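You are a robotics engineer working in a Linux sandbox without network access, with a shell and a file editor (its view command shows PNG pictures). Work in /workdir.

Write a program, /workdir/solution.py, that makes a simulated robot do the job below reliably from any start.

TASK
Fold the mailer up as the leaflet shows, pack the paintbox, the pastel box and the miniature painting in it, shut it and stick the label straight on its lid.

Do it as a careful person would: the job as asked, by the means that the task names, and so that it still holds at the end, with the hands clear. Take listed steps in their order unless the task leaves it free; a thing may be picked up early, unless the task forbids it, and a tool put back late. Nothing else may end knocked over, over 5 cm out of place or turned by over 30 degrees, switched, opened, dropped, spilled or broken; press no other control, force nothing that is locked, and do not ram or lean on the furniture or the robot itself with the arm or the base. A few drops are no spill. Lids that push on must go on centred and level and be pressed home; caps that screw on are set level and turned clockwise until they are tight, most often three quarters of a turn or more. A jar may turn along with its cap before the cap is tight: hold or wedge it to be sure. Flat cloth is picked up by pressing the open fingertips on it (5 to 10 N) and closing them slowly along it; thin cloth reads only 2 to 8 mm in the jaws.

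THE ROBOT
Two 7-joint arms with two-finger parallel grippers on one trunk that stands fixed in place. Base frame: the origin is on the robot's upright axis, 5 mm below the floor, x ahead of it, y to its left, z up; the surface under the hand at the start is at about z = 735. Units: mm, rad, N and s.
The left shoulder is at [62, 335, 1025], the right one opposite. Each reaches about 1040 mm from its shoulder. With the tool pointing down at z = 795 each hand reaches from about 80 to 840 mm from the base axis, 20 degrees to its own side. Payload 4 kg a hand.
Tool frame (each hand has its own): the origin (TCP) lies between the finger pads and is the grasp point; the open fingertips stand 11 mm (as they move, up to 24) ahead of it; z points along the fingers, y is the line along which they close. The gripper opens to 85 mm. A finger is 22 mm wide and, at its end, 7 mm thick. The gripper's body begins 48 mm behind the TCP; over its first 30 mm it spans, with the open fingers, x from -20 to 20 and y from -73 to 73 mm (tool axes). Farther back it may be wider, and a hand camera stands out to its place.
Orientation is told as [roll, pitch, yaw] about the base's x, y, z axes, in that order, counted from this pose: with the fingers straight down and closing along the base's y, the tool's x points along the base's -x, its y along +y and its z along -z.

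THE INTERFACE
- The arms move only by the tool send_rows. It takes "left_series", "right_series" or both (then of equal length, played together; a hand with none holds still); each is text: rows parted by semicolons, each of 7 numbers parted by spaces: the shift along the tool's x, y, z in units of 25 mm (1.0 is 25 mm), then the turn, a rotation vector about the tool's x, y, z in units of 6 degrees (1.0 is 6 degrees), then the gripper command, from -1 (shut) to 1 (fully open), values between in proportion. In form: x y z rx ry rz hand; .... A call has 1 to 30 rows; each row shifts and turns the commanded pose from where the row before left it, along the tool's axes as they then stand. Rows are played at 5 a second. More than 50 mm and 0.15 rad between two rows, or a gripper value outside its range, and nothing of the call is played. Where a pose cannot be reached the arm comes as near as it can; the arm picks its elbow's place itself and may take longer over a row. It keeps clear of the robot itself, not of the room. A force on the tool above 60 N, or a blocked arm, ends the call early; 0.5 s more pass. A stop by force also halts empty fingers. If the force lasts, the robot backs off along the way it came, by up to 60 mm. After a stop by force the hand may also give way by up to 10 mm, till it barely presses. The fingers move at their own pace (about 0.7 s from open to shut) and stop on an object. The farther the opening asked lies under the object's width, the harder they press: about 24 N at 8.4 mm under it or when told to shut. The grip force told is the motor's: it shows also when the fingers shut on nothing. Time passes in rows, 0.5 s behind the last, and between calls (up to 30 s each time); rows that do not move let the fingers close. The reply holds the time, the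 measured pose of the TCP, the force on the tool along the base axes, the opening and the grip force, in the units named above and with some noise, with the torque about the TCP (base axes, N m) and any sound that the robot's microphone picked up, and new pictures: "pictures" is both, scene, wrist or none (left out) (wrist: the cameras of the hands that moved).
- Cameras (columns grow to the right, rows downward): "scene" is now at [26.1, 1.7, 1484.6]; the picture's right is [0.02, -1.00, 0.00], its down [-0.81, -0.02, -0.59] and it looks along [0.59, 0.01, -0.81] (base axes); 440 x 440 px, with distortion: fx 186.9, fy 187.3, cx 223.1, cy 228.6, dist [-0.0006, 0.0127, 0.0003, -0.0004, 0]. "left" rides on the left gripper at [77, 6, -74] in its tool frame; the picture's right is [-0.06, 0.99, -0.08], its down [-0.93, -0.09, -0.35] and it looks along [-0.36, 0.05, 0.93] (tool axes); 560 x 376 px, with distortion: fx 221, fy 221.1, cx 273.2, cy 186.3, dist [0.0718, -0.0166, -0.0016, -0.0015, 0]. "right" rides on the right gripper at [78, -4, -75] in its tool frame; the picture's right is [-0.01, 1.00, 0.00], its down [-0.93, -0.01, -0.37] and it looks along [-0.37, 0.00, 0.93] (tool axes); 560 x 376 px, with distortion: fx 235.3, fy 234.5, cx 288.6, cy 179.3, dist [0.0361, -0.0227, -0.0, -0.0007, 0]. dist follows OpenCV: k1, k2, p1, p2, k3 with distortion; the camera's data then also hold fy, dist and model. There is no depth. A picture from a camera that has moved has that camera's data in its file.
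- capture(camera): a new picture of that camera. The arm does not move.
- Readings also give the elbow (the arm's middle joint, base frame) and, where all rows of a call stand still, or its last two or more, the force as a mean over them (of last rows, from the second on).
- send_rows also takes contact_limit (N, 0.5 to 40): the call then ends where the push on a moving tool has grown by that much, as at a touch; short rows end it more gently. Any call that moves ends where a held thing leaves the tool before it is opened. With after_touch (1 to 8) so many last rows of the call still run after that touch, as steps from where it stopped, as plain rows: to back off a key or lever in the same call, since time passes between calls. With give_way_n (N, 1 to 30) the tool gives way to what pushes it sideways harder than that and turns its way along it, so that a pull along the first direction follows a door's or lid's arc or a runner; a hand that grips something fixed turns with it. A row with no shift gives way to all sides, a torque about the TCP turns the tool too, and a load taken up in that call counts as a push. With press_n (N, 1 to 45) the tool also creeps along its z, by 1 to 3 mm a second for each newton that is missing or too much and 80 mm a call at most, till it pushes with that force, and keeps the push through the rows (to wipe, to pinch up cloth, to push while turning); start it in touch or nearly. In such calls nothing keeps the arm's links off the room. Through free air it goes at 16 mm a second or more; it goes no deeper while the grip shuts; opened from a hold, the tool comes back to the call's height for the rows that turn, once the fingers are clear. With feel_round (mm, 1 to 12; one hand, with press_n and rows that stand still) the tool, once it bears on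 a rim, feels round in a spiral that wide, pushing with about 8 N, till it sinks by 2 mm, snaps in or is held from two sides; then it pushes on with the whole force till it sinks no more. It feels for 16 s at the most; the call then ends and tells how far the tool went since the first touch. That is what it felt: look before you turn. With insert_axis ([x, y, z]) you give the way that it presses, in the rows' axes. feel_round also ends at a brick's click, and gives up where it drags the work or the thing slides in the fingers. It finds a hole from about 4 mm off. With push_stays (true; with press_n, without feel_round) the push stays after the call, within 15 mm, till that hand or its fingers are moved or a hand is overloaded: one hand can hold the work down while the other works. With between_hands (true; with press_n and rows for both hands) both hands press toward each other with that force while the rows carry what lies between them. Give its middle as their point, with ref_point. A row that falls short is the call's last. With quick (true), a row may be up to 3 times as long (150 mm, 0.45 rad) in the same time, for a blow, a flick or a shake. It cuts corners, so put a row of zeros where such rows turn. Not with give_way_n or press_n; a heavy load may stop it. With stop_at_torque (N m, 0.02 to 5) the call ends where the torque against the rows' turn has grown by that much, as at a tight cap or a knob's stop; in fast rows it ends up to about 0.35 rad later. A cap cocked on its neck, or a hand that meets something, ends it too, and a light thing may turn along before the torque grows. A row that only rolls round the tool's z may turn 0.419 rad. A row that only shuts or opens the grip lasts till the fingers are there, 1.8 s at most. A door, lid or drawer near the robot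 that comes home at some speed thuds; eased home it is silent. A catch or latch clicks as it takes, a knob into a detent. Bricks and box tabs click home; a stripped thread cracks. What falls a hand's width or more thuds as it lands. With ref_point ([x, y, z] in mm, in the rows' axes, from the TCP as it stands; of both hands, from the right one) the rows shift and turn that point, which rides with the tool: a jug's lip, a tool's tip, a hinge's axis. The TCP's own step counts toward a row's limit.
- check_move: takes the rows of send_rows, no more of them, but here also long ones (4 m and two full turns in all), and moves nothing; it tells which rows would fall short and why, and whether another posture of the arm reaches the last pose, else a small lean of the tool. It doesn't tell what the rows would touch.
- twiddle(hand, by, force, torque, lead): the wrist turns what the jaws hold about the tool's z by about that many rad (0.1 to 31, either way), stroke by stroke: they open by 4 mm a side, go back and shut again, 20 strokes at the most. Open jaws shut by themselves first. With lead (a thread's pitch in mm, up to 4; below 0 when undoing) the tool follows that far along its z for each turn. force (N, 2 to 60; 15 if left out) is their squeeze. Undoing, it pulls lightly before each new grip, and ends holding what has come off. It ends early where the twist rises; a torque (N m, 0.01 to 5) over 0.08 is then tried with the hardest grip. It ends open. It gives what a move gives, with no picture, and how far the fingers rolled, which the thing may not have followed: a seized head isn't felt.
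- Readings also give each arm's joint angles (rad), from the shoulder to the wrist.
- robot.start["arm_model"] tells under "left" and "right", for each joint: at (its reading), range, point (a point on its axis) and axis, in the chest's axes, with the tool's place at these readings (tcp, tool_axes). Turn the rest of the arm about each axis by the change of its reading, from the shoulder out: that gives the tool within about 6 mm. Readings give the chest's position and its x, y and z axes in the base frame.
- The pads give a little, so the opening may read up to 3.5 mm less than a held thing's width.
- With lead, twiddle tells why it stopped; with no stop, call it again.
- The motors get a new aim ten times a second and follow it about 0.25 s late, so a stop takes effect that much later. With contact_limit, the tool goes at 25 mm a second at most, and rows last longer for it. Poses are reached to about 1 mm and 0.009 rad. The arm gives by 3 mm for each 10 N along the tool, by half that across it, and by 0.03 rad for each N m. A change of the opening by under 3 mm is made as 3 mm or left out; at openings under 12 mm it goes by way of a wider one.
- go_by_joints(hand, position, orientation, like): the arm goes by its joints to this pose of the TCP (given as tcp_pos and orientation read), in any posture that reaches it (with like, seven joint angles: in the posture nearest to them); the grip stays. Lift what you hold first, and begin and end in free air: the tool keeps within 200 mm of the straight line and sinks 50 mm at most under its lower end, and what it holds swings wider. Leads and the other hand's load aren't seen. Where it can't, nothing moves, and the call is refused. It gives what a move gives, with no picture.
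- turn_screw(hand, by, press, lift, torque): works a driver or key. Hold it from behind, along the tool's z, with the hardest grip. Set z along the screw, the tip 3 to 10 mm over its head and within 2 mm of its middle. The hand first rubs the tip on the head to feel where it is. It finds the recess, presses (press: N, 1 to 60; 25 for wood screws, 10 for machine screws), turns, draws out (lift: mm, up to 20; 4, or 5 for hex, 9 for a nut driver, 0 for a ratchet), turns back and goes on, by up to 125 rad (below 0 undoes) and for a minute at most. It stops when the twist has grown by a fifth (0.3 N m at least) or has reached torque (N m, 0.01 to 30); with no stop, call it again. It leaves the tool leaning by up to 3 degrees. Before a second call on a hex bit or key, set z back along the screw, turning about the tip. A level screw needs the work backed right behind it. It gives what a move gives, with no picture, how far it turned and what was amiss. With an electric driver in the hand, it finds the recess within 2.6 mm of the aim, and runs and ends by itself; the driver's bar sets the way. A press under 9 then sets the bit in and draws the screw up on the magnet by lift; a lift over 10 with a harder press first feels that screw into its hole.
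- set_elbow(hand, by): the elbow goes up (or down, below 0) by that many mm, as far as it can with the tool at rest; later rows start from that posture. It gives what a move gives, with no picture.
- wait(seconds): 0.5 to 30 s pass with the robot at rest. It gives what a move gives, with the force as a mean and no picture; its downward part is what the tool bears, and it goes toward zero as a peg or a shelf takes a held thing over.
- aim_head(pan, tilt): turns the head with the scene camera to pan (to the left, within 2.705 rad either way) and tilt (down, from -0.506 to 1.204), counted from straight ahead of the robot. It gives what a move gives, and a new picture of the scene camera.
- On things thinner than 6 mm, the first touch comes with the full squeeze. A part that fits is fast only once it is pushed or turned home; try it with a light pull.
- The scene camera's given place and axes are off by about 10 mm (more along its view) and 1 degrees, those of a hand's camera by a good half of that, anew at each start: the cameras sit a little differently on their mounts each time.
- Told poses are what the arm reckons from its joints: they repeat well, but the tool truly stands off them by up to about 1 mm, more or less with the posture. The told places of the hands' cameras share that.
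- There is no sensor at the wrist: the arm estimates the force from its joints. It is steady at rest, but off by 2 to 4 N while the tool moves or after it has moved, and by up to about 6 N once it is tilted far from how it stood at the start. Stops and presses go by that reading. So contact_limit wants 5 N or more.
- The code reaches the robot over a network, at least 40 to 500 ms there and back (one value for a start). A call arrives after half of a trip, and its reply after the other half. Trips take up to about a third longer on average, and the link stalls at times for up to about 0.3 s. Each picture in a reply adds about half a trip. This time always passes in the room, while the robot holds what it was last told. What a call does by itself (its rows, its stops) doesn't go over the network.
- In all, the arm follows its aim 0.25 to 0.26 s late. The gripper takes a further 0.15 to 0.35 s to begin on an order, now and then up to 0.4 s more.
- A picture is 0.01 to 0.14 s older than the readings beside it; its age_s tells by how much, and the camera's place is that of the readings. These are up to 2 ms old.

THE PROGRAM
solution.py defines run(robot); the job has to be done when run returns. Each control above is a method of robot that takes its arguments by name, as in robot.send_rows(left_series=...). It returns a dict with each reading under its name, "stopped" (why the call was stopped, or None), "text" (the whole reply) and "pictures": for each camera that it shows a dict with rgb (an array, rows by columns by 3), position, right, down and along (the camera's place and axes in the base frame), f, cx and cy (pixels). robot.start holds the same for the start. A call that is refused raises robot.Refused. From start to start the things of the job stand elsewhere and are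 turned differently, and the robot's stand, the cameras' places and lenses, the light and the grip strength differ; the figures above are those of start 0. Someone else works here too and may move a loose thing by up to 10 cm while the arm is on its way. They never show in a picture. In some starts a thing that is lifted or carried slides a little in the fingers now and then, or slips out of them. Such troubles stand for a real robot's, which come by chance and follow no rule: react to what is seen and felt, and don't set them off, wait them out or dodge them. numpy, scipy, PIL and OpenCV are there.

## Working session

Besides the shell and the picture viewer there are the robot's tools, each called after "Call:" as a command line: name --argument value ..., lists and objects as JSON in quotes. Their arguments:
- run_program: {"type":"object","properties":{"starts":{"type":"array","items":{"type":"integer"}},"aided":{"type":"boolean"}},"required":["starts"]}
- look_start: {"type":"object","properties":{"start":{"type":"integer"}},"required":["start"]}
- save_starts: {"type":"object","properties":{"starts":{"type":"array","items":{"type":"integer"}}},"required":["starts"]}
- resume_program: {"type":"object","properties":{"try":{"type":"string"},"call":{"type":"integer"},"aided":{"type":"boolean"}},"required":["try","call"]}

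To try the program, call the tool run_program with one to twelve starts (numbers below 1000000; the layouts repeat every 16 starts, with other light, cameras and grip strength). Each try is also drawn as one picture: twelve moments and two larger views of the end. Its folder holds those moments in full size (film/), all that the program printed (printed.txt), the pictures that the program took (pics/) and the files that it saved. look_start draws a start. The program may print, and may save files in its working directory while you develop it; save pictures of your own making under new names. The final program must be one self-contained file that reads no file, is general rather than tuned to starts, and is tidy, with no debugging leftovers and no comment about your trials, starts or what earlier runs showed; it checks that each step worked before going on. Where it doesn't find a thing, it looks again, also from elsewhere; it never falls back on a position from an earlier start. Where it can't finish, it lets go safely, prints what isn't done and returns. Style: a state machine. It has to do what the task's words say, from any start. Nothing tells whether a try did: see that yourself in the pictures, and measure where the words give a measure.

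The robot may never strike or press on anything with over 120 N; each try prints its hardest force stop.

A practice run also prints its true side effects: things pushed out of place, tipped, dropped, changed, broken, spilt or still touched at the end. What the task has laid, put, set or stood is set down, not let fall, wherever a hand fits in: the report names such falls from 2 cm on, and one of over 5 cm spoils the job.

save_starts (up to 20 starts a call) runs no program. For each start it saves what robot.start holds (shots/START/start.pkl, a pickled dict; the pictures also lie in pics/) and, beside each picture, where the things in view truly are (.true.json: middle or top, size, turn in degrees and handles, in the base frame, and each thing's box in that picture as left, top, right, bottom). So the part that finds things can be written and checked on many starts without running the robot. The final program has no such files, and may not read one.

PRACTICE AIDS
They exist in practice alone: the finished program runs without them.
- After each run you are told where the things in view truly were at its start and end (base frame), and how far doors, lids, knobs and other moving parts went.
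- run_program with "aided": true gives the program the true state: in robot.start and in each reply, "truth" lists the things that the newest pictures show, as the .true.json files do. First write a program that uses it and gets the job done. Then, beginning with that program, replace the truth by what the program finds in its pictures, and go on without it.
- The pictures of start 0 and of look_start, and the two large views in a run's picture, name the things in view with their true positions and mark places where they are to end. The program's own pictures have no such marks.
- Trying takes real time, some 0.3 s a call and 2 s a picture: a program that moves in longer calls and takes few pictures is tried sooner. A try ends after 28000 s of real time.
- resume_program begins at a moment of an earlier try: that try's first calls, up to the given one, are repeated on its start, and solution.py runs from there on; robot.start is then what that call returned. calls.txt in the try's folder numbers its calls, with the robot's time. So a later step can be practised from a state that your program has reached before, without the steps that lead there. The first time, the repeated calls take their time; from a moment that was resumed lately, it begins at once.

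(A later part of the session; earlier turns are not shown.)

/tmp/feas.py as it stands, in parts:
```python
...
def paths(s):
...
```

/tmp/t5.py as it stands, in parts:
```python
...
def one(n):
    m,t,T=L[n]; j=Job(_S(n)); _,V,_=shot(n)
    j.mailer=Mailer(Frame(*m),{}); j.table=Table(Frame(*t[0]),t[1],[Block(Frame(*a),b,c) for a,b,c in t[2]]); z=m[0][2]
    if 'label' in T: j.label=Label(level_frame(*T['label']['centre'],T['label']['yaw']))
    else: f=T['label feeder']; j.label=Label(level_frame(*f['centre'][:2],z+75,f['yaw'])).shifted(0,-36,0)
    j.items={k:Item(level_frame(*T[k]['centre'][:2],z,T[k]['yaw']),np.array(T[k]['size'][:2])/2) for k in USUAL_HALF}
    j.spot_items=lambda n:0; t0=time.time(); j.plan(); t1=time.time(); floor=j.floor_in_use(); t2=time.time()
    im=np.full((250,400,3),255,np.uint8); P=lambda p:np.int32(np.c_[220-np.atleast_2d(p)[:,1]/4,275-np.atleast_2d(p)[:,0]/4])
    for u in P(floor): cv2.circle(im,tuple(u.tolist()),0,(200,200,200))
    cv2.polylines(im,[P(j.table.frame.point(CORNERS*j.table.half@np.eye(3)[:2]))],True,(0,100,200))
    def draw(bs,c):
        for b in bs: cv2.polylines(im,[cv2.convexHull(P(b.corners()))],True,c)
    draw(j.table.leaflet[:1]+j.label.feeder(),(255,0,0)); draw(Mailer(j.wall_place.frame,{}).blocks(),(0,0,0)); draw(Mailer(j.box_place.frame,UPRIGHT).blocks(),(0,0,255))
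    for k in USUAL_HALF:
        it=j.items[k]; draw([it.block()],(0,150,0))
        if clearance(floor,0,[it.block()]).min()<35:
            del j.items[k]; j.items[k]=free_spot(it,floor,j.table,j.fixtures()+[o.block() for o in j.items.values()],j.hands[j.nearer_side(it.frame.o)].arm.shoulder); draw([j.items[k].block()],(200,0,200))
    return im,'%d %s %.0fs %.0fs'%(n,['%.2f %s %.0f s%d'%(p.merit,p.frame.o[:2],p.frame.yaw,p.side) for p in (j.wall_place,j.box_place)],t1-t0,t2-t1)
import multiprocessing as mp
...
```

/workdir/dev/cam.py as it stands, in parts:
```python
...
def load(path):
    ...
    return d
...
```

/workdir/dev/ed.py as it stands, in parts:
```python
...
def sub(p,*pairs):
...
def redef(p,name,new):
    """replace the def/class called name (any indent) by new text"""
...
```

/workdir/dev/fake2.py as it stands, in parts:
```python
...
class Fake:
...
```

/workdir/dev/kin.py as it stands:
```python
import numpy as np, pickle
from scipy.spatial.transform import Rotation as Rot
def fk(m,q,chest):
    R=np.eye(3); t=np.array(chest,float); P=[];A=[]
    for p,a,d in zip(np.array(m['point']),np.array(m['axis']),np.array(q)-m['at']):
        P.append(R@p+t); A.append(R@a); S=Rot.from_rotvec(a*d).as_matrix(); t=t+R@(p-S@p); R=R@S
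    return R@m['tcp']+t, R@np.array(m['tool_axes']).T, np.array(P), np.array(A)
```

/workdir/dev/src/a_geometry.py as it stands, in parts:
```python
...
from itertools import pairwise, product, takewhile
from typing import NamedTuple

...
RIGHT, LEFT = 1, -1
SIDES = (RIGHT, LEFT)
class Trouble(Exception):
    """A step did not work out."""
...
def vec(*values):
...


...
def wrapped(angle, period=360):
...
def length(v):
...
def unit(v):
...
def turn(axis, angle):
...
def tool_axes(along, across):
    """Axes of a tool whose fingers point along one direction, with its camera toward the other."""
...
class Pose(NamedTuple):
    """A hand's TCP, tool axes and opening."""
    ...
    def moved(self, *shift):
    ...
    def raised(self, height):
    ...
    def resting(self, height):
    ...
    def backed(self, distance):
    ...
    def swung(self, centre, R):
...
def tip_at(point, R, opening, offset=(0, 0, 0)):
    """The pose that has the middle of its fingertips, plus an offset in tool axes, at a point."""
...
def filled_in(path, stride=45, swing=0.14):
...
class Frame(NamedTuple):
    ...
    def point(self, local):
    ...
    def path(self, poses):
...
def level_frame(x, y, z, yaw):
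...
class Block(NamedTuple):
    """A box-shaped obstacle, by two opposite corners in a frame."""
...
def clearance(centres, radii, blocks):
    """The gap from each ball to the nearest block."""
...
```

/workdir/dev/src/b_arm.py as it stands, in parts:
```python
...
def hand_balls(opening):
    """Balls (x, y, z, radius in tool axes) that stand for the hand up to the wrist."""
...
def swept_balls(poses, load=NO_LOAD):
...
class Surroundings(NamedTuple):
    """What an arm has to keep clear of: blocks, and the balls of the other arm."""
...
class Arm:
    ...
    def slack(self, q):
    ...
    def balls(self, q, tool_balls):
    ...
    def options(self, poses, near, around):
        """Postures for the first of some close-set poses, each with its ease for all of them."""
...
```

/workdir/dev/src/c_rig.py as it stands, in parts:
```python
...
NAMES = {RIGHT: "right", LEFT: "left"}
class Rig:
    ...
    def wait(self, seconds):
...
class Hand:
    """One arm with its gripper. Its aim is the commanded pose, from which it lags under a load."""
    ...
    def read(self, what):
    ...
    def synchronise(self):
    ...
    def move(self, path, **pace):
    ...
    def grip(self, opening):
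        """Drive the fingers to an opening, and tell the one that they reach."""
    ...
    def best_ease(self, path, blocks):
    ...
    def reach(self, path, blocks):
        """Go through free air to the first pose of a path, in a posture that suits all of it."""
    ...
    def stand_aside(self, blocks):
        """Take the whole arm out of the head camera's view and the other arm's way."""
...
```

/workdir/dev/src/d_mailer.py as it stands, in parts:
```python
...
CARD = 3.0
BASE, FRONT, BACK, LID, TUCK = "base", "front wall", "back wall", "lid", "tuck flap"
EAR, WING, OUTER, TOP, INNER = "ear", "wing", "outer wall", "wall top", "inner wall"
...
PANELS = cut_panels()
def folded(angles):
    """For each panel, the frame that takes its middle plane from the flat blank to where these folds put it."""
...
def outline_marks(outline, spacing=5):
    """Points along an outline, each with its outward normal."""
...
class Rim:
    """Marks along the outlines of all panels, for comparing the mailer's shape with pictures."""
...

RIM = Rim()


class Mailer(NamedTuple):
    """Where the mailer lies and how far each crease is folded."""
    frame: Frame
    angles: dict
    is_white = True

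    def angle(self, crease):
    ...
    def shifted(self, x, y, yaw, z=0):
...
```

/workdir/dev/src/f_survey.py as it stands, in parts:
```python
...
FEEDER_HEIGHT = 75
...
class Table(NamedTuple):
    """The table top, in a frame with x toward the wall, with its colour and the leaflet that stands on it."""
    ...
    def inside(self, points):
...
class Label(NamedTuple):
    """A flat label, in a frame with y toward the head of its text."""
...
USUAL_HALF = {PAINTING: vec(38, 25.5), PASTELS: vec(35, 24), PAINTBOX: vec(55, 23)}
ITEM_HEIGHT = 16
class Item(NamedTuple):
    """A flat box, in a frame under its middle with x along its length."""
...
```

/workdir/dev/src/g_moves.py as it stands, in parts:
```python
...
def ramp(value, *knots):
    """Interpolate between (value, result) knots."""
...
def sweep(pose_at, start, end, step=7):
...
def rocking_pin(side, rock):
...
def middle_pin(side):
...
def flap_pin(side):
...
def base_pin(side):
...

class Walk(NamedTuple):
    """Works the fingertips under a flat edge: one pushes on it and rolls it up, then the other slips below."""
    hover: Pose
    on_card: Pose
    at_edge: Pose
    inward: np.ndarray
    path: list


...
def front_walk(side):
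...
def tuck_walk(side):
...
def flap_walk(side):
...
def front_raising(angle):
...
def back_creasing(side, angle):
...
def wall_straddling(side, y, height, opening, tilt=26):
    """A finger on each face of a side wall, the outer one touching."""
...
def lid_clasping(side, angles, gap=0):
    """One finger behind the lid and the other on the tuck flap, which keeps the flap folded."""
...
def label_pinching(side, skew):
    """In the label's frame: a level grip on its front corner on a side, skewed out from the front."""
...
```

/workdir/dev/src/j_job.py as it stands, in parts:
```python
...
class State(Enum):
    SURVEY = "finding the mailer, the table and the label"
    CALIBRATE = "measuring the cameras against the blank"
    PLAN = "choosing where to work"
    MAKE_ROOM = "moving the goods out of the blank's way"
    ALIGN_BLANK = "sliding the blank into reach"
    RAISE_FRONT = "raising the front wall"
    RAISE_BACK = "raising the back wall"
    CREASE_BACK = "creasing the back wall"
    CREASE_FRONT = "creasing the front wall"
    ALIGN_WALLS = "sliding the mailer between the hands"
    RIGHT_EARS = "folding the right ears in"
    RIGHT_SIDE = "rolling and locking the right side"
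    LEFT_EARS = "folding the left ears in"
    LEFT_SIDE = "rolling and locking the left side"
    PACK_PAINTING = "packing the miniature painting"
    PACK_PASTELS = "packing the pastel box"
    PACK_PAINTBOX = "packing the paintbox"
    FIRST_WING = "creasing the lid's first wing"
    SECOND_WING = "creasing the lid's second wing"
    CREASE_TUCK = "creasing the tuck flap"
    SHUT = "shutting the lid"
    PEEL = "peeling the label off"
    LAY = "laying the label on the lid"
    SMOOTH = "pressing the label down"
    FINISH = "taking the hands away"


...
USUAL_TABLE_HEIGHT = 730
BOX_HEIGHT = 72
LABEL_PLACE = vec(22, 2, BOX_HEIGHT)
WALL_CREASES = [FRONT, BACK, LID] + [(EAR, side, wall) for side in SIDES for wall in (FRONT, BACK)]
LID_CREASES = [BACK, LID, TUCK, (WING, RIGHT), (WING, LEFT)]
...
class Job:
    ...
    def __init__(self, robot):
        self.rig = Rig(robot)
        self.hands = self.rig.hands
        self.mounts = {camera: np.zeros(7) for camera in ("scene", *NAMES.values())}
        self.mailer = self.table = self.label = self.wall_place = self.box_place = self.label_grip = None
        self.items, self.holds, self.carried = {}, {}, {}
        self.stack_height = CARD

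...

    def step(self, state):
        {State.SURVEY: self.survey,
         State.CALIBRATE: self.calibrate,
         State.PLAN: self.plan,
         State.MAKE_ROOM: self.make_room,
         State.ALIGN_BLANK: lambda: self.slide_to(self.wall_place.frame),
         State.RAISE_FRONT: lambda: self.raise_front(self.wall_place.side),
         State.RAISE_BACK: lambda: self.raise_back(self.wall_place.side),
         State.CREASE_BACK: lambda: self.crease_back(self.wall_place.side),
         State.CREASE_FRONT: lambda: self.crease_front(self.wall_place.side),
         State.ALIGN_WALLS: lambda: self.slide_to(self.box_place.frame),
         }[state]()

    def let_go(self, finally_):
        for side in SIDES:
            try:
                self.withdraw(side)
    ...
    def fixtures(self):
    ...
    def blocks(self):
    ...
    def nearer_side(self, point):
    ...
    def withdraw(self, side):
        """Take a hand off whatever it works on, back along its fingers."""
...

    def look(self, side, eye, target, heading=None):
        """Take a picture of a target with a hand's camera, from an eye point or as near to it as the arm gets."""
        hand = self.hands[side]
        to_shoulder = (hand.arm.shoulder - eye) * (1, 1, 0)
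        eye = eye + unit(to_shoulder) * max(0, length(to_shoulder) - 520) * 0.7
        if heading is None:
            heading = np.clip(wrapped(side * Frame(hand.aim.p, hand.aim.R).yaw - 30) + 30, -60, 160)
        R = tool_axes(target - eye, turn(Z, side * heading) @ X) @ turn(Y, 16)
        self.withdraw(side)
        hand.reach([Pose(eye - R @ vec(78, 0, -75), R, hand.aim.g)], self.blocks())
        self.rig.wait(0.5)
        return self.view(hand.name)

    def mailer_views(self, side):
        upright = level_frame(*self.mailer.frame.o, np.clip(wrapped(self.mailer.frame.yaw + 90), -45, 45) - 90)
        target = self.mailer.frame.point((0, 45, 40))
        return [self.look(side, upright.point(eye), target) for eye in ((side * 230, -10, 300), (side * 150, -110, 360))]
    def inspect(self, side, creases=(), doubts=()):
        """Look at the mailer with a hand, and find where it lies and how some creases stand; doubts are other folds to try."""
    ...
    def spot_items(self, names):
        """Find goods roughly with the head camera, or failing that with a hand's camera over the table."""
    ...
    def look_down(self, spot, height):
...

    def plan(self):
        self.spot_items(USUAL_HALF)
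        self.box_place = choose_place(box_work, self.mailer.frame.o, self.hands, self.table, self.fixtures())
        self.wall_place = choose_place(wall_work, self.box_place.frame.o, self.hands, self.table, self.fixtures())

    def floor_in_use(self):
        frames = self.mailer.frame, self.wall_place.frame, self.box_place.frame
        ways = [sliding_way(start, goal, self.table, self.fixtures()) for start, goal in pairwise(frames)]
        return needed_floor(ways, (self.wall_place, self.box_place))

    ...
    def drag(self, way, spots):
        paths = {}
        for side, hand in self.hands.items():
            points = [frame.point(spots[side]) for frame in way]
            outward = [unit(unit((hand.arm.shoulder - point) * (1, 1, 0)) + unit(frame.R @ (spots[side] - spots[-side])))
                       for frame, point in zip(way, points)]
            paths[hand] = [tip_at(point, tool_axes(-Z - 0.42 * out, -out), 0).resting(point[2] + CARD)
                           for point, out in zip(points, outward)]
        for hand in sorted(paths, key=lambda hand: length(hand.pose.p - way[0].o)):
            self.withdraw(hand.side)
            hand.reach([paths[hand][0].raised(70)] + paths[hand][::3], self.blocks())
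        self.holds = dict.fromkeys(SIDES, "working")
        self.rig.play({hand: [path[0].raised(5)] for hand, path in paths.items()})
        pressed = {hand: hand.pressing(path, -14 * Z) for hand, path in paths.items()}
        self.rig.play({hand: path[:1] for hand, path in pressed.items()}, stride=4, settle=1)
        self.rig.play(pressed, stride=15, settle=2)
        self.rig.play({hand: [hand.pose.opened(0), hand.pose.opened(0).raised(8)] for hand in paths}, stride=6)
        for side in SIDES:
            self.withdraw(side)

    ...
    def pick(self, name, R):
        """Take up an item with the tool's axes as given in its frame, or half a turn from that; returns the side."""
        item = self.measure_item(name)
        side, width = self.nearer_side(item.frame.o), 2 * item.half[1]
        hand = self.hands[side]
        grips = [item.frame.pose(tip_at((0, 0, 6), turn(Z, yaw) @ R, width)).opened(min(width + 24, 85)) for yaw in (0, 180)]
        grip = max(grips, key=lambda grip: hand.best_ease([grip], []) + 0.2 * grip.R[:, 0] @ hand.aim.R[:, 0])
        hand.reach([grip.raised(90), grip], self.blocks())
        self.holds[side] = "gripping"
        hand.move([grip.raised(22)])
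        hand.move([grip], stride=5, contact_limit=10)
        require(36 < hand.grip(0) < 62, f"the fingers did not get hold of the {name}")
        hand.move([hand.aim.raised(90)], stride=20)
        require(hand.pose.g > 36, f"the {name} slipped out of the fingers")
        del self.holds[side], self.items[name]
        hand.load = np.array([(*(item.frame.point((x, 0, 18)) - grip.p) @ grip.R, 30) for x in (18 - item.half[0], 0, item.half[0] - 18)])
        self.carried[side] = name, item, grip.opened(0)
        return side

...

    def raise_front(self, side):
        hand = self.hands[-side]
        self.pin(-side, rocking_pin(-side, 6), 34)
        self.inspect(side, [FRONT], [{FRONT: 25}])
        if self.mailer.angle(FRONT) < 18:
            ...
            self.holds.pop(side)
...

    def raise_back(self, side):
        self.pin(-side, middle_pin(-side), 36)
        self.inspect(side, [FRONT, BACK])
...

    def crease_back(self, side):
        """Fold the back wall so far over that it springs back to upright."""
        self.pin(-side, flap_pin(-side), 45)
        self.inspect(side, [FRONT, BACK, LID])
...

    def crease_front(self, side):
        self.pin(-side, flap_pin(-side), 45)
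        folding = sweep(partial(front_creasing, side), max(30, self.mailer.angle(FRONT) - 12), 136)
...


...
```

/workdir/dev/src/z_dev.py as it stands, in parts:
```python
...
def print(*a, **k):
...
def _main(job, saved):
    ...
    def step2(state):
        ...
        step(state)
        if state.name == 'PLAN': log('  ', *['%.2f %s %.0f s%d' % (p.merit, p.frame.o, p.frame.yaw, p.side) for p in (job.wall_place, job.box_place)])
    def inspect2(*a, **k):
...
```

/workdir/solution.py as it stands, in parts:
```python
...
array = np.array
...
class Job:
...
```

View /tmp/m.png

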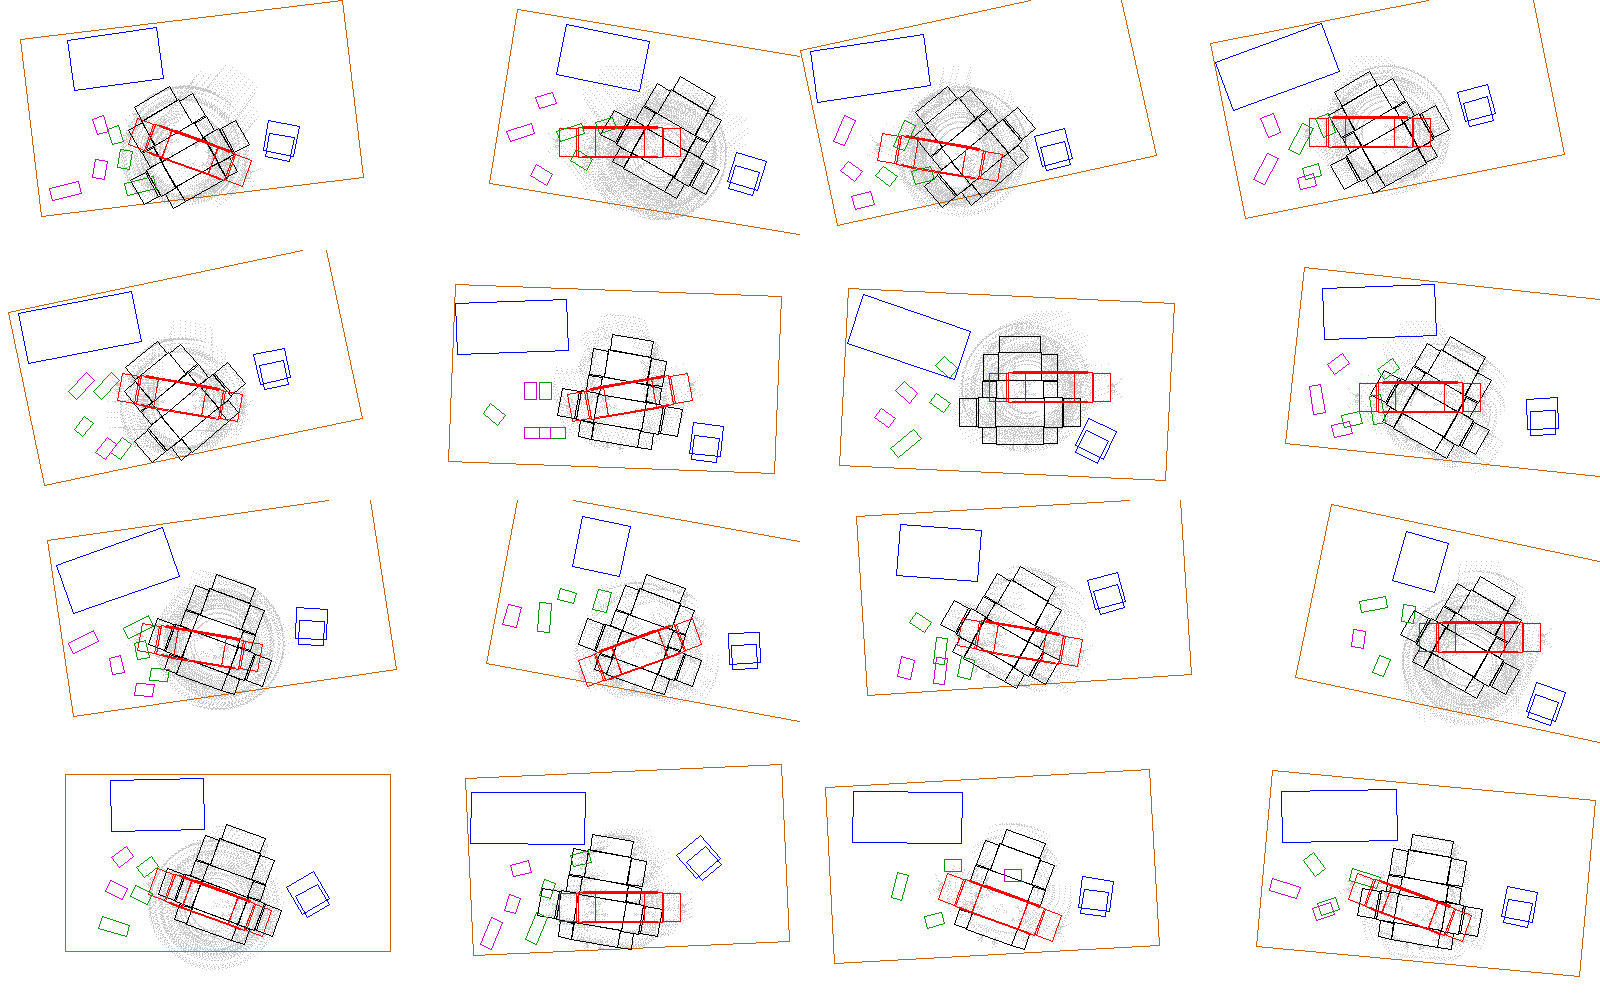

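```bash
cd /workdir && cat > dev/src/h_plan.py <<'E'
# ---------------------------------------------------------------- where on the table to work

def locked(side):
    return {(OUTER, side): 90, (TOP, side): 90, (INNER, side): 90, (EAR, side, FRONT): 90, (EAR, side, BACK): 90}


UPRIGHT = {FRONT: 89, BACK: 89}
TRAY = {**UPRIGHT, **locked(RIGHT), **locked(LEFT)}
TURNING_POINT = vec(0, 44, 0)
LABEL_PLACE = vec(22, 2, 72)


def label_laying(side, skew):
    pinch = label_pinching(side, skew)
    return pinch.swung(pinch.tip, turn(X, -15)).moved(LABEL_PLACE).moved(0, 4, 36)


def wall_work(side):
    """The hands and paths by which the hand on a side creases the front and back walls."""
    back = tuck_walk(side).path[::3] + sweep(partial(back_raising, side), 10, 130, 30) + [back_creasing(side, 149)]
    front = [front_walk(side).hover] + front_walk(side).path[::3] + [front_raising(28), front_raising(66)]
    pins = [rocking_pin(-side, 6), rocking_pin(-side, -9)], [middle_pin(-side)], [flap_pin(-side)]
    return [(side, back), (side, front), (side, sweep(partial(front_creasing, side), 30, 149, 60))] + [(-side, pin) for pin in pins]


def side_work(side):
    rolling = flap_walk(side).path[2::3] + sweep(partial(flap_raising, side), 8, 90, 20)
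    rolling += sweep(partial(flap_rolling, side), 0, 166, 45) + [wall_straddling(side, 20, 14, 10)]
    ears = [(side, sweep(partial(ear_folding, side, wall, 85), -10, 156, 40)) for wall in (BACK, FRONT)]
    return [(side, rolling), *ears, (-side, [base_pin(LEFT) if side == RIGHT else wall_straddling(RIGHT, 20, 14, 10)])]


def lid_work(side):
    shutting = [lid_clasping(side, {**TRAY, LID: lid, TUCK: tuck}) for lid, tuck in ((0, 52), (0, 110), (20, 110), (63, 110))]
    work = [(side, shutting), (side, sweep(partial(tuck_gripping, side, TRAY), 0, 90, 45)), (RIGHT, [label_laying(RIGHT, 60)])]
    for hand in SIDES:
        holding = wall_straddling(hand, -22, 42, 10, 32)
        work += [(hand, [holding.backed(70), holding]), (hand, sweep(partial(wing_folding, hand, TRAY), 0, 162, 55))]
    return work


class Stage(NamedTuple):
    """A part of the folding that is done at one place: its work, the sides that may lead it, the folds made before it,
    and the points that need the table under them."""
    work: Callable
    sides: tuple
    folds: dict
    supported: list


WALLS, RIGHT_SIDE, LEFT_SIDE, CLOSING = range(4)
STAGES = [Stage(wall_work, SIDES, {}, list(product((-80, 80), (-100, 280), [0])) + [(-170, 0, 0), (170, 0, 0)]),
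          Stage(side_work, (RIGHT,), UPRIGHT, list(product((-100, 230), (-60, 60), [0]))),
          Stage(side_work, (LEFT,), {**UPRIGHT, **locked(RIGHT)}, list(product((-230, 100), (-60, 60), [0]))),
          Stage(lid_work, SIDES, TRAY, list(product((-100, 100), (-80, 80), [0])))]


class Place(NamedTuple):
    """How well a place suits a stage, the mailer's frame there, and the side whose hand leads."""
    merit: float
    frame: Frame
    side: int


def low_balls(work, height):
    """The parts of the hands that pass below a height during some work."""
    centres, radii = swept_balls([pose for _, path in work for pose in path])
    is_low = centres[..., 2] - radii < height
    return centres[is_low], np.broadcast_to(radii, is_low.shape)[is_low]


def choose_place(stage, near, hands, table, obstacles):
    """The place at which both arms can best do a stage, with a liking for one near a point."""
    candidates, card = [], card_points(stage.folds)
    for side in stage.sides:
        work = stage.work(side)
        centres, radii = low_balls(work, FEEDER_HEIGHT + 40)
        for x, y, yaw in product(range(430, 611, 20), range(-360, 361, 30), range(-130, -49, 8)):
            frame = level_frame(x, y, table.frame.o[2], yaw)
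            gaps = [table.inside(frame.point(stage.supported)), clearance(frame.point(card), 0, obstacles),
                    clearance(frame.point(centres), radii, obstacles)]
            cost = length(frame.o - near) / 2000 + abs(x - 510) / 1500 + abs(y) / 3000 + abs(yaw + 90) / 300
            candidates.append((min(1, np.concatenate(gaps).min() / 35), cost, frame, side, work))
    best = Place(-0.3, None, 0)
    for room, cost, frame, side, work in sorted(candidates, key=lambda entry: entry[1] - entry[0])[:700]:
        for _ in work:
            if room - cost > best.merit:
                room = min(room, hands[work[0][0]].best_ease(frame.path(work[0][1]), []))
            if room - cost > best.merit:
                work.append(work.pop(0))
        if room - cost > best.merit:
            best = Place(room - cost, frame, side)
    if best.frame is None:
        raise Trouble("the table has no room to fold the mailer within reach")
    return best


def sliding_way(start, goal, stage, table, obstacles):
    """Close-set frames on which the mailer slides to where it has room to turn, turns, and slides on to a goal."""
    ends, swing = [frame.point(TURNING_POINT) for frame in (start, goal)], wrapped(goal.yaw - start.yaw)
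    card = card_points(stage.folds) + Z * 20

    def way_through(via, stride):
        stops = [np.append(point, start.yaw + angle) for point, angle in ((ends[0], 0), (via, 0), (via, swing), (ends[1], swing))]
        states = [state for a, b in pairwise(stops) for state in np.linspace(a, b, int(length((b - a) * (1, 1, 0, 4)) / stride) + 2)]
        return [level_frame(*state[:3] - turn(Z, state[3]) @ TURNING_POINT, state[3]) for state in states]

    def cost(via):
        gaps = clearance(np.array([frame.point(card) for frame in way_through(via, 40)]), 0, obstacles).min(1)
        lack = max(0, min(30, gaps[0], gaps[-1]) - gaps.min()) + max(0, 160 - table.inside(via))
        return length(via - ends).sum() + 20 * lack + 2 * np.maximum(0, 30 - gaps).sum()

    return way_through(min((ends[0] + (x, y, 0) for x, y in product(range(-150, 151, 25), repeat=2)), key=cost), 14)


def needed_floor(start, places, table, obstacles):
    """Points on the table over which the mailer will slide or the hands will pass low."""
    points = []
    for stage, place in zip(STAGES, places):
        card = card_points(stage.folds) * (1, 1, 0)
        points += [frame.point(card) for frame in sliding_way(start, place.frame, stage, table, obstacles)]
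        points.append(place.frame.point(low_balls(stage.work(place.side), ITEM_HEIGHT + 25)[0] * (1, 1, 0)))
        start = place.frame
    return np.vstack(points)


def free_spot(item, floor, table, obstacles, shoulder):
    """The nearest place for an item that is off the needed floor, clear of other things and within easy reach."""
    spots = item.frame.o + np.array(list(product(range(-400, 401, 20), range(-500, 501, 20), [0])))
    size = length(item.half)
    lack = np.maximum.reduce([size + 45 - KDTree(floor).query(spots)[0], size + 15 - table.inside(spots),
                              55 - clearance(spots, size, obstacles), abs(length((spots - shoulder)[:, :2]) - 470) - 180])
    spot = spots[(length(spots - item.frame.o) + 20 * np.maximum(lack, 0)).argmin()]
    return item._replace(frame=Frame(spot, item.frame.R))


E
python3 - <<'E'
exec(open('dev/ed.py').read())
sub('a_','from typing import NamedTuple','from typing import Callable, NamedTuple')
sub('d_','''RIM = Rim()
''','''RIM = Rim()


def card_points(angles):
    """Points spread over the rims and middles of all panels."""
    return np.vstack([frame.point(np.array([point for point, _ in outline_marks(panel.outline, 30)]
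                                           + [*panel.outline, panel.outline.mean(0)]) @ np.eye(3)[:2])
                      for frame, panel in zip(folded(angles).values(), PANELS.values())])
''')
sub('j_','''    LEFT_EARS =''','''    ALIGN_LEFT = "sliding the mailer to the left hand"
    LEFT_EARS =''','''    ALIGN_WALLS = "sliding the mailer between the hands"''','''    ALIGN_RIGHT = "sliding the mailer to the right hand"''',
'''    PACK_PAINTING =''','''    ALIGN_TRAY = "sliding the mailer to where it is shut"
    PACK_PAINTING =''','''BOX_HEIGHT = 72
LABEL_PLACE = vec(22, 2, BOX_HEIGHT)
''','','self.wall_place = self.box_place =','self.places =')
redef('j_','step','''
    def step(self, state):
        action, *arguments = {
            State.SURVEY: [self.survey],
            State.CALIBRATE: [self.calibrate],
            State.PLAN: [self.plan],
            State.MAKE_ROOM: [self.make_room],
            State.ALIGN_BLANK: [self.align, WALLS],
            State.RAISE_FRONT: [self.raise_front],
            State.RAISE_BACK: [self.raise_back],
            State.CREASE_BACK: [self.crease_back],
            State.CREASE_FRONT: [self.crease_front],
            State.ALIGN_RIGHT: [self.align, RIGHT_SIDE],
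        }[state]
        action(*arguments)
''')
redef('j_','plan','''
    def plan(self):
        self.spot_items(USUAL_HALF)
        places = []
        for stage in STAGES:
            near = (places[-1] if places else self.mailer).frame.o
            places.append(choose_place(stage, near, self.hands, self.table, self.fixtures()))
        self.places = places
''')
redef('j_','floor_in_use','''
    def floor_in_use(self):
        return needed_floor(self.mailer.frame, self.places, self.table, self.fixtures())
''')
redef('j_','slide_to','''
    def align(self, stage):
        """Slide the mailer to the place for a stage with two fingertips, a stroke at a time."""
        goal, is_flat = self.places[stage].frame, stage == WALLS
        for _ in range(9):
            self.inspect(self.nearer_side(self.mailer.frame.o), [] if is_flat else WALL_CREASES)
            start = self.mailer.frame
            swing = wrapped(goal.yaw - start.yaw)
            if length(goal.o - start.o) < 10 and abs(swing) < 3:
                return
            swing /= np.ceil(abs(swing) / 62 + 1e-6)
            way = sliding_way(start, goal, STAGES[stage], self.table, self.fixtures())
            across = unit(np.cross(start.point(TURNING_POINT), Z)) @ turn(Z, start.yaw + swing / 2)
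            self.drag(list(takewhile(lambda frame: abs(wrapped(frame.yaw - start.yaw)) < abs(swing) + 1, way)),
                      {side: TURNING_POINT + side * 100 * across if is_flat else side * 160 * X for side in SIDES})
        raise Trouble("the mailer does not slide to where it is needed")
''')
sub('j_','''    def raise_front(self, side):
''','''    def raise_front(self):
        side = self.places[WALLS].side
''','''    def raise_back(self, side):
''','''    def raise_back(self):
        side = self.places[WALLS].side
''','''    def crease_back(self, side):
        """Fold the back wall so far over that it springs back to upright."""
''','''    def crease_back(self):
        """Fold the back wall so far over that it springs back to upright."""
        side = self.places[WALLS].side
''','''    def crease_front(self, side):
''','''    def crease_front(self):
        side = self.places[WALLS].side
''')
sub('z_','for p in (job.wall_place, job.box_place)','for p in job.places')
s=open('/tmp/t5.py').read().replace('(j.wall_place,j.box_place)','j.places').replace("draw(Mailer(j.wall_place.frame,{}).blocks(),(0,0,0)); draw(Mailer(j.box_place.frame,UPRIGHT).blocks(),(0,0,255))","")
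s=s.replace("'%d %s %.0fs %.0fs'%(n,[","'%d %s %.0fs %.0fs'%(n,' | '.join([").replace("for p in j.places],t1","for p in j.places]),t1")
open('/tmp/t5.py','w').write(s)
E
python3 /tmp/t5.py; cat dev/fake2.py | head -50
```

```text
0 0.79 [470. 150.] -114 s1 | 0.85 [470. 210.] -98 s1 | 0.88 [510. 180.] -98 s-1 | 0.54 [470.  30.] -82 s-1 31s 2s
1 0.75 [ 490. -150.] -122 s1 | 0.88 [570. -30.] -90 s1 | 0.95 [550. -30.] -90 s-1 | 0.80 [530.   0.] -74 s-1 29s 2s
2 0.36 [470. 210.] -58 s-1 | 0.76 [490. 330.] -106 s1 | 0.83 [530. 240.] -90 s-1 | 0.42 [550. 240.] -98 s-1 28s 2s
3 0.82 [510. 120.] -58 s-1 | 0.93 [510. 150.] -90 s1 | 0.90 [510. 180.] -98 s-1 | 0.75 [530.  30.] -74 s-1 27s 2s
4 0.73 [430. 180.] -106 s1 | 0.87 [490. 180.] -98 s1 | 0.79 [490.  30.] -106 s-1 | 0.76 [530.  60.] -74 s-1 46s 2s
5 0.89 [470.   0.] -106 s1 | 0.92 [550.  30.] -90 s1 | 0.87 [ 530. -120.] -90 s-1 | 0.45 [550.  30.] -74 s-1 35s 2s
6 0.71 [430.  30.] -90 s1 | 0.89 [510.  60.] -82 s1 | 0.73 [ 590. -150.] -74 s-1 | 0.56 [550.  30.] -74 s-1 32s 2s
7 0.83 [450. -90.] -114 s1 | 0.89 [550.   0.] -90 s1 | 0.91 [530. -90.] -90 s-1 | 0.75 [530.  30.] -74 s-1 31s 2s
8 0.82 [490.   0.] -58 s-1 | 0.90 [510. 120.] -90 s1 | 0.89 [490.  90.] -106 s-1 | 0.78 [530.  30.] -74 s-1 34s 2s
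9 0.85 [490. -90.] -106 s1 | 0.91 [530.   0.] -82 s1 | 0.95 [550. -30.] -90 s-1 | 0.78 [530.   0.] -74 s-1 30s 2s
10 0.72 [510.  90.] -114 s1 | 0.95 [530.  90.] -90 s1 | 0.91 [570.  30.] -90 s-1 | 0.81 [530.  30.] -74 s-1 29s 2s
11 0.78 [ 490. -150.] -122 s1 | 0.91 [ 510. -150.] -82 s1 | 0.95 [ 510. -150.] -90 s-1 | 0.67 [490.   0.] -82 s-1 34s 2s
12 0.87 [510. -30.] -114 s1 | 0.83 [510. 120.] -98 s1 | 0.90 [510. 120.] -98 s-1 | 0.71 [490.  30.] -82 s-1 32s 2s
13 0.69 [450.  60.] -98 s1 | 0.89 [510. 120.] -82 s1 | 0.82 [ 510. -120.] -90 s-1 | 0.74 [530.   0.] -74 s-1 45s 2s
14 0.87 [490.  60.] -114 s1 | 0.85 [510. 180.] -82 s1 | 0.81 [530. -30.] -90 s-1 | 0.75 [490.  30.] -82 s-1 39s 2s
15 0.90 [430.   0.] -98 s1 | 0.89 [530.  90.] -90 s1 | 0.87 [530. -90.] -90 s-1 | 0.72 [490.  30.] -82 s-1 30s 2s
# offline robot with the same IK as the real one; pictures come from the start
import sys,json,pickle,numpy as np
sys.path.insert(0,'/workdir/dev')
from fake import ik,fk,Rot,R0
class Fake:
    class Refused(Exception): pass
    def __init__(s,n):
        s.start=pickle.load(open(f'/workdir/shots/{n}/start.pkl','rb')); s.m=s.start['arm_model']; s.ch=s.start['chest position']
        s.truth=json.load(open(f'/workdir/shots/{n}/pics/000_scene.true.json'))['things']; s.t=0; s.set(s.start)
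    def set(s,r):
        s.q={h:np.array(r[h+'_joint angles']) for h in s.m}
        s.c={h:[np.array(r[h+'_tcp_pos']),Rot.from_euler('xyz',r[h+'_orientation']).as_matrix()@R0,min(85,r[h+'_opening'])] for h in s.m}
    def reply(s,text='t:'):
        r=dict(t=s.t,text=text,stopped=None)
        for h in s.m: r.update({h+'_tcp_pos':s.c[h][0].tolist(),h+'_orientation':Rot.from_matrix(s.c[h][1]@R0).as_euler('xyz').tolist(),h+'_force':[0,0,0],h+'_opening':s.c[h][2],h+'_joint angles':s.q[h].tolist()})
        return r
    def each(s): pass
    def send_rows(s,left_series=None,right_series=None,**kw):
        ser={h:np.array([r.split() for r in v.split(';')],float) for h,v in (('left',left_series),('right',right_series)) if v}
        for v in ser.values():
            if len(v)>30 or (np.linalg.norm(v[:,:3],axis=1)>2).any() or (np.linalg.norm(v[:,3:6],axis=1)*np.radians(6)>0.15).any(): raise s.Refused('row too long')
        for i in range(len(next(iter(ser.values())))):
            s.t+=0.2; text=''
            for h,v in ser.items():
                p,R,g=s.c[h]; r=v[i]; s.c[h]=[p+R@r[:3]*25,R@Rot.from_rotvec(r[3:6]*np.radians(6)).as_matrix(),(r[6]+1)*42.5]
                s.q[h],e,a=ik(s.m[h],s.ch,s.q[h],*s.c[h][:2])
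                if e>3 or a>0.03:
                    text=f'{h} hand out of reach row {i} {e:.0f} {a:.2f} {s.q[h].round(2).tolist()}'; s.c[h][:2]=fk(s.m[h],s.q[h],s.ch)[:2]; s.c[h][1]=Rot.from_matrix(s.c[h][1]).as_matrix()
            s.each()
            if text: return s.reply(text)
        s.t+=0.8; return s.reply()
    def go_by_joints(s,hand,position,orientation,like):
        s.t+=1.5+3*abs(s.q[hand]-like).max(); s.q[hand]=np.array(like); s.c[hand][:2]=np.array(position),Rot.from_euler('xyz',orientation).as_matrix()@R0; return s.reply()
    def capture(s,camera): return dict(text='t:',stopped=None,truth=s.truth,pictures=s.start['pictures'])
    def aim_head(s,**k): return s.reply()
    def wait(s,seconds): s.t+=seconds; return s.reply()
if __name__=='__main__':
    import os; src=open('/workdir/solution.py').read(); os.chdir('/tmp'); ns={}; exec(compile(src,'/workdir/solution.py','exec'),ns); ns['run'](Fake(int(sys.argv[1]))); print(open('/tmp/log.txt').read())
```

```bash
cd /workdir && cat > dev/dry2.py <<'E'
# offline dry run of the whole Job on layouts with stubbed perception: python3 dev/dry2.py UNTIL [layouts]
import os,sys; os.environ['OMP_NUM_THREADS']=os.environ['OPENBLAS_NUM_THREADS']='1'
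sys.path.insert(0,'/workdir/dev')
exec(open('/workdir/dev/lib.py').read())
from fake2 import Fake
import traceback
L=pickle.load(open('/workdir/dev/layouts.pkl','rb'))
class F2(Fake):
    least={'left':0,'right':0}; calls=0; gbj=0; slack=9
    def reply(s,text='t:'):
        r=Fake.reply(s,text); s.calls+=1
        for h in s.m: r[h+'_opening']=max(r[h+'_opening'],s.least[h])
        return r
    def go_by_joints(s,**k): s.gbj+=1; return Fake.go_by_joints(s,**k)
def feel(self,d,reach):
    self.synchronise(); self.move([self.aim.moved(d*{14:6,16:7,18:7,60:35}.get(reach,6))]); return self.aim
Hand.feel=feel; Hand.push=lambda self:vec(0,0,-50)
def one(n):
    m,t,T=L[n]; r=F2(n); r.least=dict(r.least); out=[]; z=m[0][2]
    class J(Job):
        def survey(j):
            j.mailer=Mailer(Frame(*m),{}); j.table=Table(Frame(*t[0]),t[1],[Block(Frame(*a),b,c) for a,b,c in t[2]])
            if 'label' in T: j.label=Label(level_frame(*T['label']['centre'],T['label']['yaw']))
            else: f=T['label feeder']; j.label=Label(level_frame(*f['centre'][:2],z+75,f['yaw'])).shifted(0,-36,0)
            j.items={k:Item(level_frame(*T[k]['centre'][:2],z,T[k]['yaw']),np.array(T[k]['size'][:2])/2) for k in USUAL_HALF}
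        def calibrate(j): pass
        def plan(j):
            f=f'/tmp/places{n}.txt'
            if not os.path.exists(f): Job.plan(j); np.set_printoptions(precision=12); open(f,'w').write(repr(j.places)); np.set_printoptions(precision=1)
            j.places=eval(open(f).read(),{**globals(),'array':np.array}); j.spot_items(0)
        def spot_items(j,names):
            for s in SIDES: j.stand_aside(s)
        def view(j,c): return None
        def inspect(j,side,creases=(),doubts=()): j.mailer_views(side)
        def glance(j,*a): pass
        def measure_item(j,name): j.look_down(j.items[name].frame.o,240); r.least[NAMES[j.nearer_side(j.items[name].frame.o)]]=50; return j.items[name]
        def set_down(j,side,*a): v=Job.set_down(j,side,*a); r.least[NAMES[side]]=0; return v
        def drag(j,way,*a): Job.drag(j,way,*a); j.mailer=j.mailer._replace(frame=way[-1])
        def tow(j,way): Job.tow(j,way); j.mailer=j.mailer._replace(frame=way[-1])
    if os.path.exists('/workdir/dev/dry_more.py'): exec(open('/workdir/dev/dry_more.py').read(),{**globals(),'J':J,'r':r})
    j=J(r)
    def each():
        v=min(h.arm.slack(r.q[h.name]) for h in j.hands.values())
        if v<r.slack: r.slack=v; r.where=state.name
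        (c1,r1),(c2,r2)=[h.arm.balls(r.q[h.name][None],hand_balls(r.c[h.name][2])) for h in j.hands.values()]
        g=Surroundings([],c2[0],r2).gaps(c1,r1).min()
        if g<r.gap[0]: r.gap=(round(g),state.name)
        g=min(clearance(c,q,j.rig.body+j.fixtures()).min() for c,q in ((c1,r1),(c2,r2)))
        if g<r.gap2[0] and state.name!='PEEL': r.gap2=(round(g),state.name)
    r.each=each; r.gap=r.gap2=(999,)
    for state in State:
        if state.name==sys.argv[1]: break
        try: j.step(state)
        except Trouble as e: out.append('%s: %s @%s'%(state.name,e,[f.name+':%d'%f.lineno for f in traceback.extract_tb(e.__traceback__) if 'j_job' in f.filename][1:])); break
        except Exception: out.append(traceback.format_exc()[-500:]); break
    return '%d t%.0f calls%d gbj%d slack%.2f %s gap%s %s %s'%(n,r.t,r.calls,r.gbj,r.slack,getattr(r,'where',''),r.gap,r.gap2,' '.join(out))
import multiprocessing as mp
with mp.Pool(2) as p:
    for l in p.imap(one,[int(a) for a in sys.argv[2:]] or range(16)): print(l.replace("'",''),flush=True)
E
rm -f /tmp/places*; time python3 dev/dry2.py RIGHT_EARS 0 1
```

```text
0 t67 calls31 gbj3 slack0.31 MAKE_ROOM gap(572, MAKE_ROOM) (58, MAKE_ROOM) MAKE_ROOM: the left arm has no free way to where it is needed @[make_room:278, pick:320, look_down:195, look:149]
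1 t99 calls55 gbj4 slack0.00 ALIGN_BLANK gap(97, ALIGN_BLANK) (54, ALIGN_BLANK) ALIGN_BLANK: a pose is out of reach @[align:292, drag:311]
real	0m33.684s
user	1m5.457s
sys	0m0.128s
```

```bash
cd /workdir && python3 - <<'E'
exec(open('dev/ed.py').read())
redef('j_','look','''
    def look(self, side, eye, target, heading=None):
        """Take a picture of a target with a hand's camera, from an eye point or as near to it as suits the arm."""
        def pose_for(angle):
            R = tool_axes(target - eye, turn(Z, angle) @ X) @ turn(Y, 16)
            return Pose(eye - R @ vec(78, 0, -75), R, hand.aim.g)

        self.withdraw(side)
        hand = self.hands[side]
        to_shoulder = (hand.arm.shoulder - eye) * (1, 1, 0)
        eye = eye + unit(to_shoulder) * (length(to_shoulder) - np.clip(length(to_shoulder), 380, 520)) * 0.7
        heading = Frame(hand.aim.p, hand.aim.R).yaw if heading is None else side * heading
        hand.reach(hand.easiest([[pose_for(heading - side * away)] for away in (0, 25, -25, 60, 110)]), self.blocks())
        self.rig.wait(0.5)
        return self.view(hand.name)
''')
redef('c_','best_ease','''
    def best_ease(self, path):
        return self.arm.options(filled_in(path, 60, 0.25), self.joints, Surroundings(self.rig.body))[1].max(initial=-9)

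    def easiest(self, paths):
        """The path that suits the arm best, with a liking for the earlier ones."""
        return paths[np.argmax([self.best_ease(path) - 0.1 * k for k, path in enumerate(paths)])]
''')
sub('h_','frame.path(work[0][1]), [])','frame.path(work[0][1]))')
sub('j_','''        grip = max(grips, key=lambda grip: hand.best_ease([grip], []) + 0.2 * grip.R[:, 0] @ hand.aim.R[:, 0])
        hand.reach([grip.raised(90), grip], self.blocks())
''','''        hover, grip = hand.easiest([[grip.raised(90), grip] for grip in sorted(grips, key=lambda grip: -grip.R[:, 0] @ hand.aim.R[:, 0])])
        hand.reach([hover, grip], self.blocks())
''')
s=open('dev/dry2.py').read()
s=s.replace("        r=Fake.reply(s,text); s.calls+=1","        r=Fake.reply(s,text); s.calls+=1\n        if text!='t:': print('   ',text)")
open('dev/dry2.py','w').write(s)
E
time python3 dev/dry2.py RIGHT_EARS
```

```text
0 t401 calls198 gbj19 slack0.17 MAKE_ROOM gap(-20, RAISE_FRONT) (37, RAISE_BACK) 
1 t99 calls55 gbj4 slack0.00 ALIGN_BLANK gap(97, ALIGN_BLANK) (54, ALIGN_BLANK) ALIGN_BLANK: a pose is out of reach @[align:294, drag:313]
2 t492 calls237 gbj41 slack0.00 ALIGN_BLANK gap(12, RAISE_BACK) (6, ALIGN_RIGHT) ALIGN_RIGHT: a pose is out of reach @[align:294, drag:310]
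3 t488 calls234 gbj41 slack0.06 ALIGN_RIGHT gap(33, RAISE_BACK) (5, ALIGN_RIGHT) 
4 t401 calls190 gbj25 slack0.04 MAKE_ROOM gap(26, RAISE_FRONT) (36, RAISE_FRONT) 
5 t387 calls191 gbj26 slack0.18 ALIGN_RIGHT gap(44, RAISE_BACK) (35, ALIGN_RIGHT) 
6 t414 calls207 gbj27 slack0.12 ALIGN_RIGHT gap(43, RAISE_BACK) (-53, MAKE_ROOM) 
7 t412 calls210 gbj31 slack0.00 ALIGN_RIGHT gap(28, RAISE_BACK) (57, MAKE_ROOM) 
8 t475 calls240 gbj33 slack0.09 ALIGN_RIGHT gap(29, RAISE_FRONT) (24, ALIGN_RIGHT) 
9 t447 calls216 gbj37 slack0.14 ALIGN_BLANK gap(2, RAISE_FRONT) (26, MAKE_ROOM) 
10 t406 calls201 gbj22 slack0.16 ALIGN_BLANK gap(15, RAISE_FRONT) (69, RAISE_BACK) 
11 t86 calls49 gbj3 slack0.23 MAKE_ROOM gap(485, MAKE_ROOM) (26, MAKE_ROOM) ALIGN_BLANK: the right arm has no free way to where it is needed @[align:294, drag:308]
12 t430 calls214 gbj21 slack0.18 ALIGN_RIGHT gap(51, RAISE_FRONT) (24, ALIGN_BLANK) 
13 t434 calls210 gbj31 slack0.13 ALIGN_RIGHT gap(52, RAISE_FRONT) (-13, MAKE_ROOM) 
14 t372 calls185 gbj20 slack0.14 RAISE_FRONT gap(31, RAISE_FRONT) (13, MAKE_ROOM) 
15 t399 calls198 gbj33 slack0.16 ALIGN_RIGHT gap(32, RAISE_BACK) (30, RAISE_FRONT) 
real	4m52.940s
user	9m28.408s
sys	0m0.251s
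```

```bash
cd /workdir && python3 - <<'E'
exec(open('dev/ed.py').read())
redef('c_','easiest','''
    def easiest(self, paths, blocks):
        """The path that best suits the arm and keeps clear of some blocks, with a liking for the earlier ones."""
        def merit(path):
            return min(self.best_ease(path), 0.3 + clearance(*swept_balls(path), blocks).min() / 50)

        best = (-np.inf, 0)
        for k, path in enumerate(paths):
            if best[0] < 1 - 0.1 * k:
                best = max(best, (merit(path) - 0.1 * k, k))
        return paths[best[1]]
''')
sub('j_','''for away in (0, 25, -25, 60, 110)]), self.blocks())''','''for away in (0, 25, -25, 60, 110)], self.blocks()), self.blocks())''',
'''        hover, grip = hand.easiest([[grip.raised(90), grip] for grip in sorted(grips, key=lambda grip: -grip.R[:, 0] @ hand.aim.R[:, 0])])
''','''        grips.sort(key=lambda grip: -grip.R[:, 0] @ hand.aim.R[:, 0])
        hover, grip = hand.easiest([[grip.raised(90), grip] for grip in grips], self.fixtures())
''','''            points = [frame.point(spots[side]) for frame in way]
            outward = [unit(unit((hand.arm.shoulder - point) * (1, 1, 0)) + unit(frame.R @ (spots[side] - spots[-side])))
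                       for frame, point in zip(way, points)]
            paths[hand] = [tip_at(point, tool_axes(-Z - 0.42 * out, -out), 0).resting(point[2] + CARD)
                           for point, out in zip(points, outward)]
''','''            paths[hand] = [dragging(frame.point(spots[side]), frame.point(spots[-side]), hand.arm.shoulder) for frame in way]
''','[paths[hand][0].raised(70)] + paths[hand][::3]','[paths[hand][0].raised(70), *paths[hand]]')
sub('g_','''class Walk(''','''def dragging(point, partner, shoulder):
    """In the base frame: a fingertip on the card, leaning away from its partner and so that the wrist is in easy reach."""
    apart, to_shoulder = unit(point - partner), (shoulder - point) * (1, 1, 0)
    lean = 0.25 * apart + ramp(length(to_shoulder), (300, -0.4), (560, 0), (800, 0.45)) * unit(to_shoulder)
    return tip_at(point, tool_axes(-Z - lean, -unit(to_shoulder)), 0).resting(point[2] + CARD)


class Walk(''')
s=open('dev/dry2.py').read()
s=s.replace("print('   ',text)","print('   ',text,flush=True)").replace("r.gap=(round(g),state.name)","r.gap=(round(g),where())").replace("r.gap2=(round(g),state.name)","r.gap2=(round(g),where())").replace("r.where=state.name","r.where=where()")
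s=s.replace("def one(n):","def where(): return '>'.join([f.name[:9]+':%d'%f.lineno for f in traceback.extract_stack() if 'j_job' in f.filename][1:][::2])\ndef one(n):")
open('dev/dry2.py','w').write(s)
E
time python3 dev/dry2.py RIGHT_EARS; sed -n '/^def ik/,/^def [a-z]*(/p' dev/fake.py | head -20
```

```text
0 t404 calls200 gbj21 slack0.17 make_room:280 gap(-23, raise_fro:385) (37, raise_bac:397) 
1 t477 calls238 gbj30 slack0.23 crease_fr:429>look:151 gap(0, align:286>look:151) (38, align:294>withdraw:116) 
2 t513 calls246 gbj39 slack0.17 crease_fr:425 gap(12, raise_bac:393>approach:103) (5, crease_fr:421>approach:102) 
3 t480 calls233 gbj40 slack0.20 crease_fr:429>look:151 gap(33, raise_bac:393>approach:103) (5, align:294>withdraw:116) 
4 t370 calls183 gbj18 slack0.04 make_room:280 gap(27, raise_fro:380>follow:107) (36, raise_fro:385) 
5 t370 calls185 gbj20 slack0.22 raise_bac:400>look:151 gap(44, raise_bac:393>approach:103) (51, align:294) 
6 t418 calls209 gbj29 slack0.23 align:286>look:151 gap(43, raise_bac:393>approach:103) (-53, make_room:280) 
7 t395 calls204 gbj25 slack0.18 crease_fr:429>look:151 gap(28, raise_bac:393>approach:103) (57, make_room:280>set_down:346) 
8 t459 calls236 gbj29 slack0.15 crease_fr:429>look:151 gap(35, raise_fro:385) (24, align:294>withdraw:116) 
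9 t417 calls209 gbj30 slack0.22 raise_fro:388>look:151 gap(34, raise_bac:393>approach:103) (49, make_room:280) 
10 t392 calls197 gbj18 slack0.22 raise_bac:396>approach:103 gap(14, raise_fro:385) (61, crease_fr:423) 
11 t508 calls247 gbj39 slack0.23 make_room:280>look_down:197 gap(25, raise_bac:393>approach:103) (36, crease_ba:406) 
12 t441 calls217 gbj24 slack0.23 crease_ba:416>look:151 gap(51, raise_bac:393>approach:103) (39, make_room:280>set_down:346) 
13 t404 calls201 gbj22 slack0.18 make_room:280>set_down:341 gap(52, raise_fro:380) (-13, make_room:280) 
14 t361 calls183 gbj18 slack0.20 make_room:280>set_down:341 gap(38, raise_fro:385) (13, make_room:280) 
15 t380 calls191 gbj26 slack0.26 align:286>look:151 gap(32, raise_bac:393>approach:103) (30, raise_fro:385) 
def ik(m,chest,q,p,R,it=12):
    lo,hi=np.array(m['range']).T; q=np.array(q,float)
    for i in range(it):
        c,Q,P,A=fk(m,q,chest)
        e=np.r_[(p-c)/1000,0.3*Rot.from_matrix(R@Q.T).as_rotvec()]
        if np.abs(e).max()<2e-5: break
        J=np.vstack([np.cross(A,c-P).T/1000,0.3*A.T]); w=WT.copy()
        for k in range(3):
            dq=w*(J.T@np.linalg.solve((J*w)@J.T+1e-4*np.eye(6),e))
            bad=((q+dq>hi)|(q+dq<lo))&(w>0)&((q>=hi-1e-6)|(q<=lo+1e-6))
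            if not bad.any(): break
            w[bad]=0
        q=np.clip(q+dq,lo,hi)
    c,Q,P,A=fk(m,q,chest)
    return q,np.linalg.norm(p-c),np.linalg.norm(Rot.from_matrix(R@Q.T).as_rotvec())
class Fake:
    class Refused(Exception): pass
    def __init__(s,n):
        s.start=pickle.load(open(f'/workdir/shots/{n}/start.pkl','rb')); s.m=s.start['arm_model']; s.ch=s.start['chest position']
        s.truth=json.load(open(f'/workdir/shots/{n}/pics/000_scene.true.json'))['things']; s.start['truth']=s.truth
real	1m1.822s
user	2m0.567s
sys	0m0.274s
```

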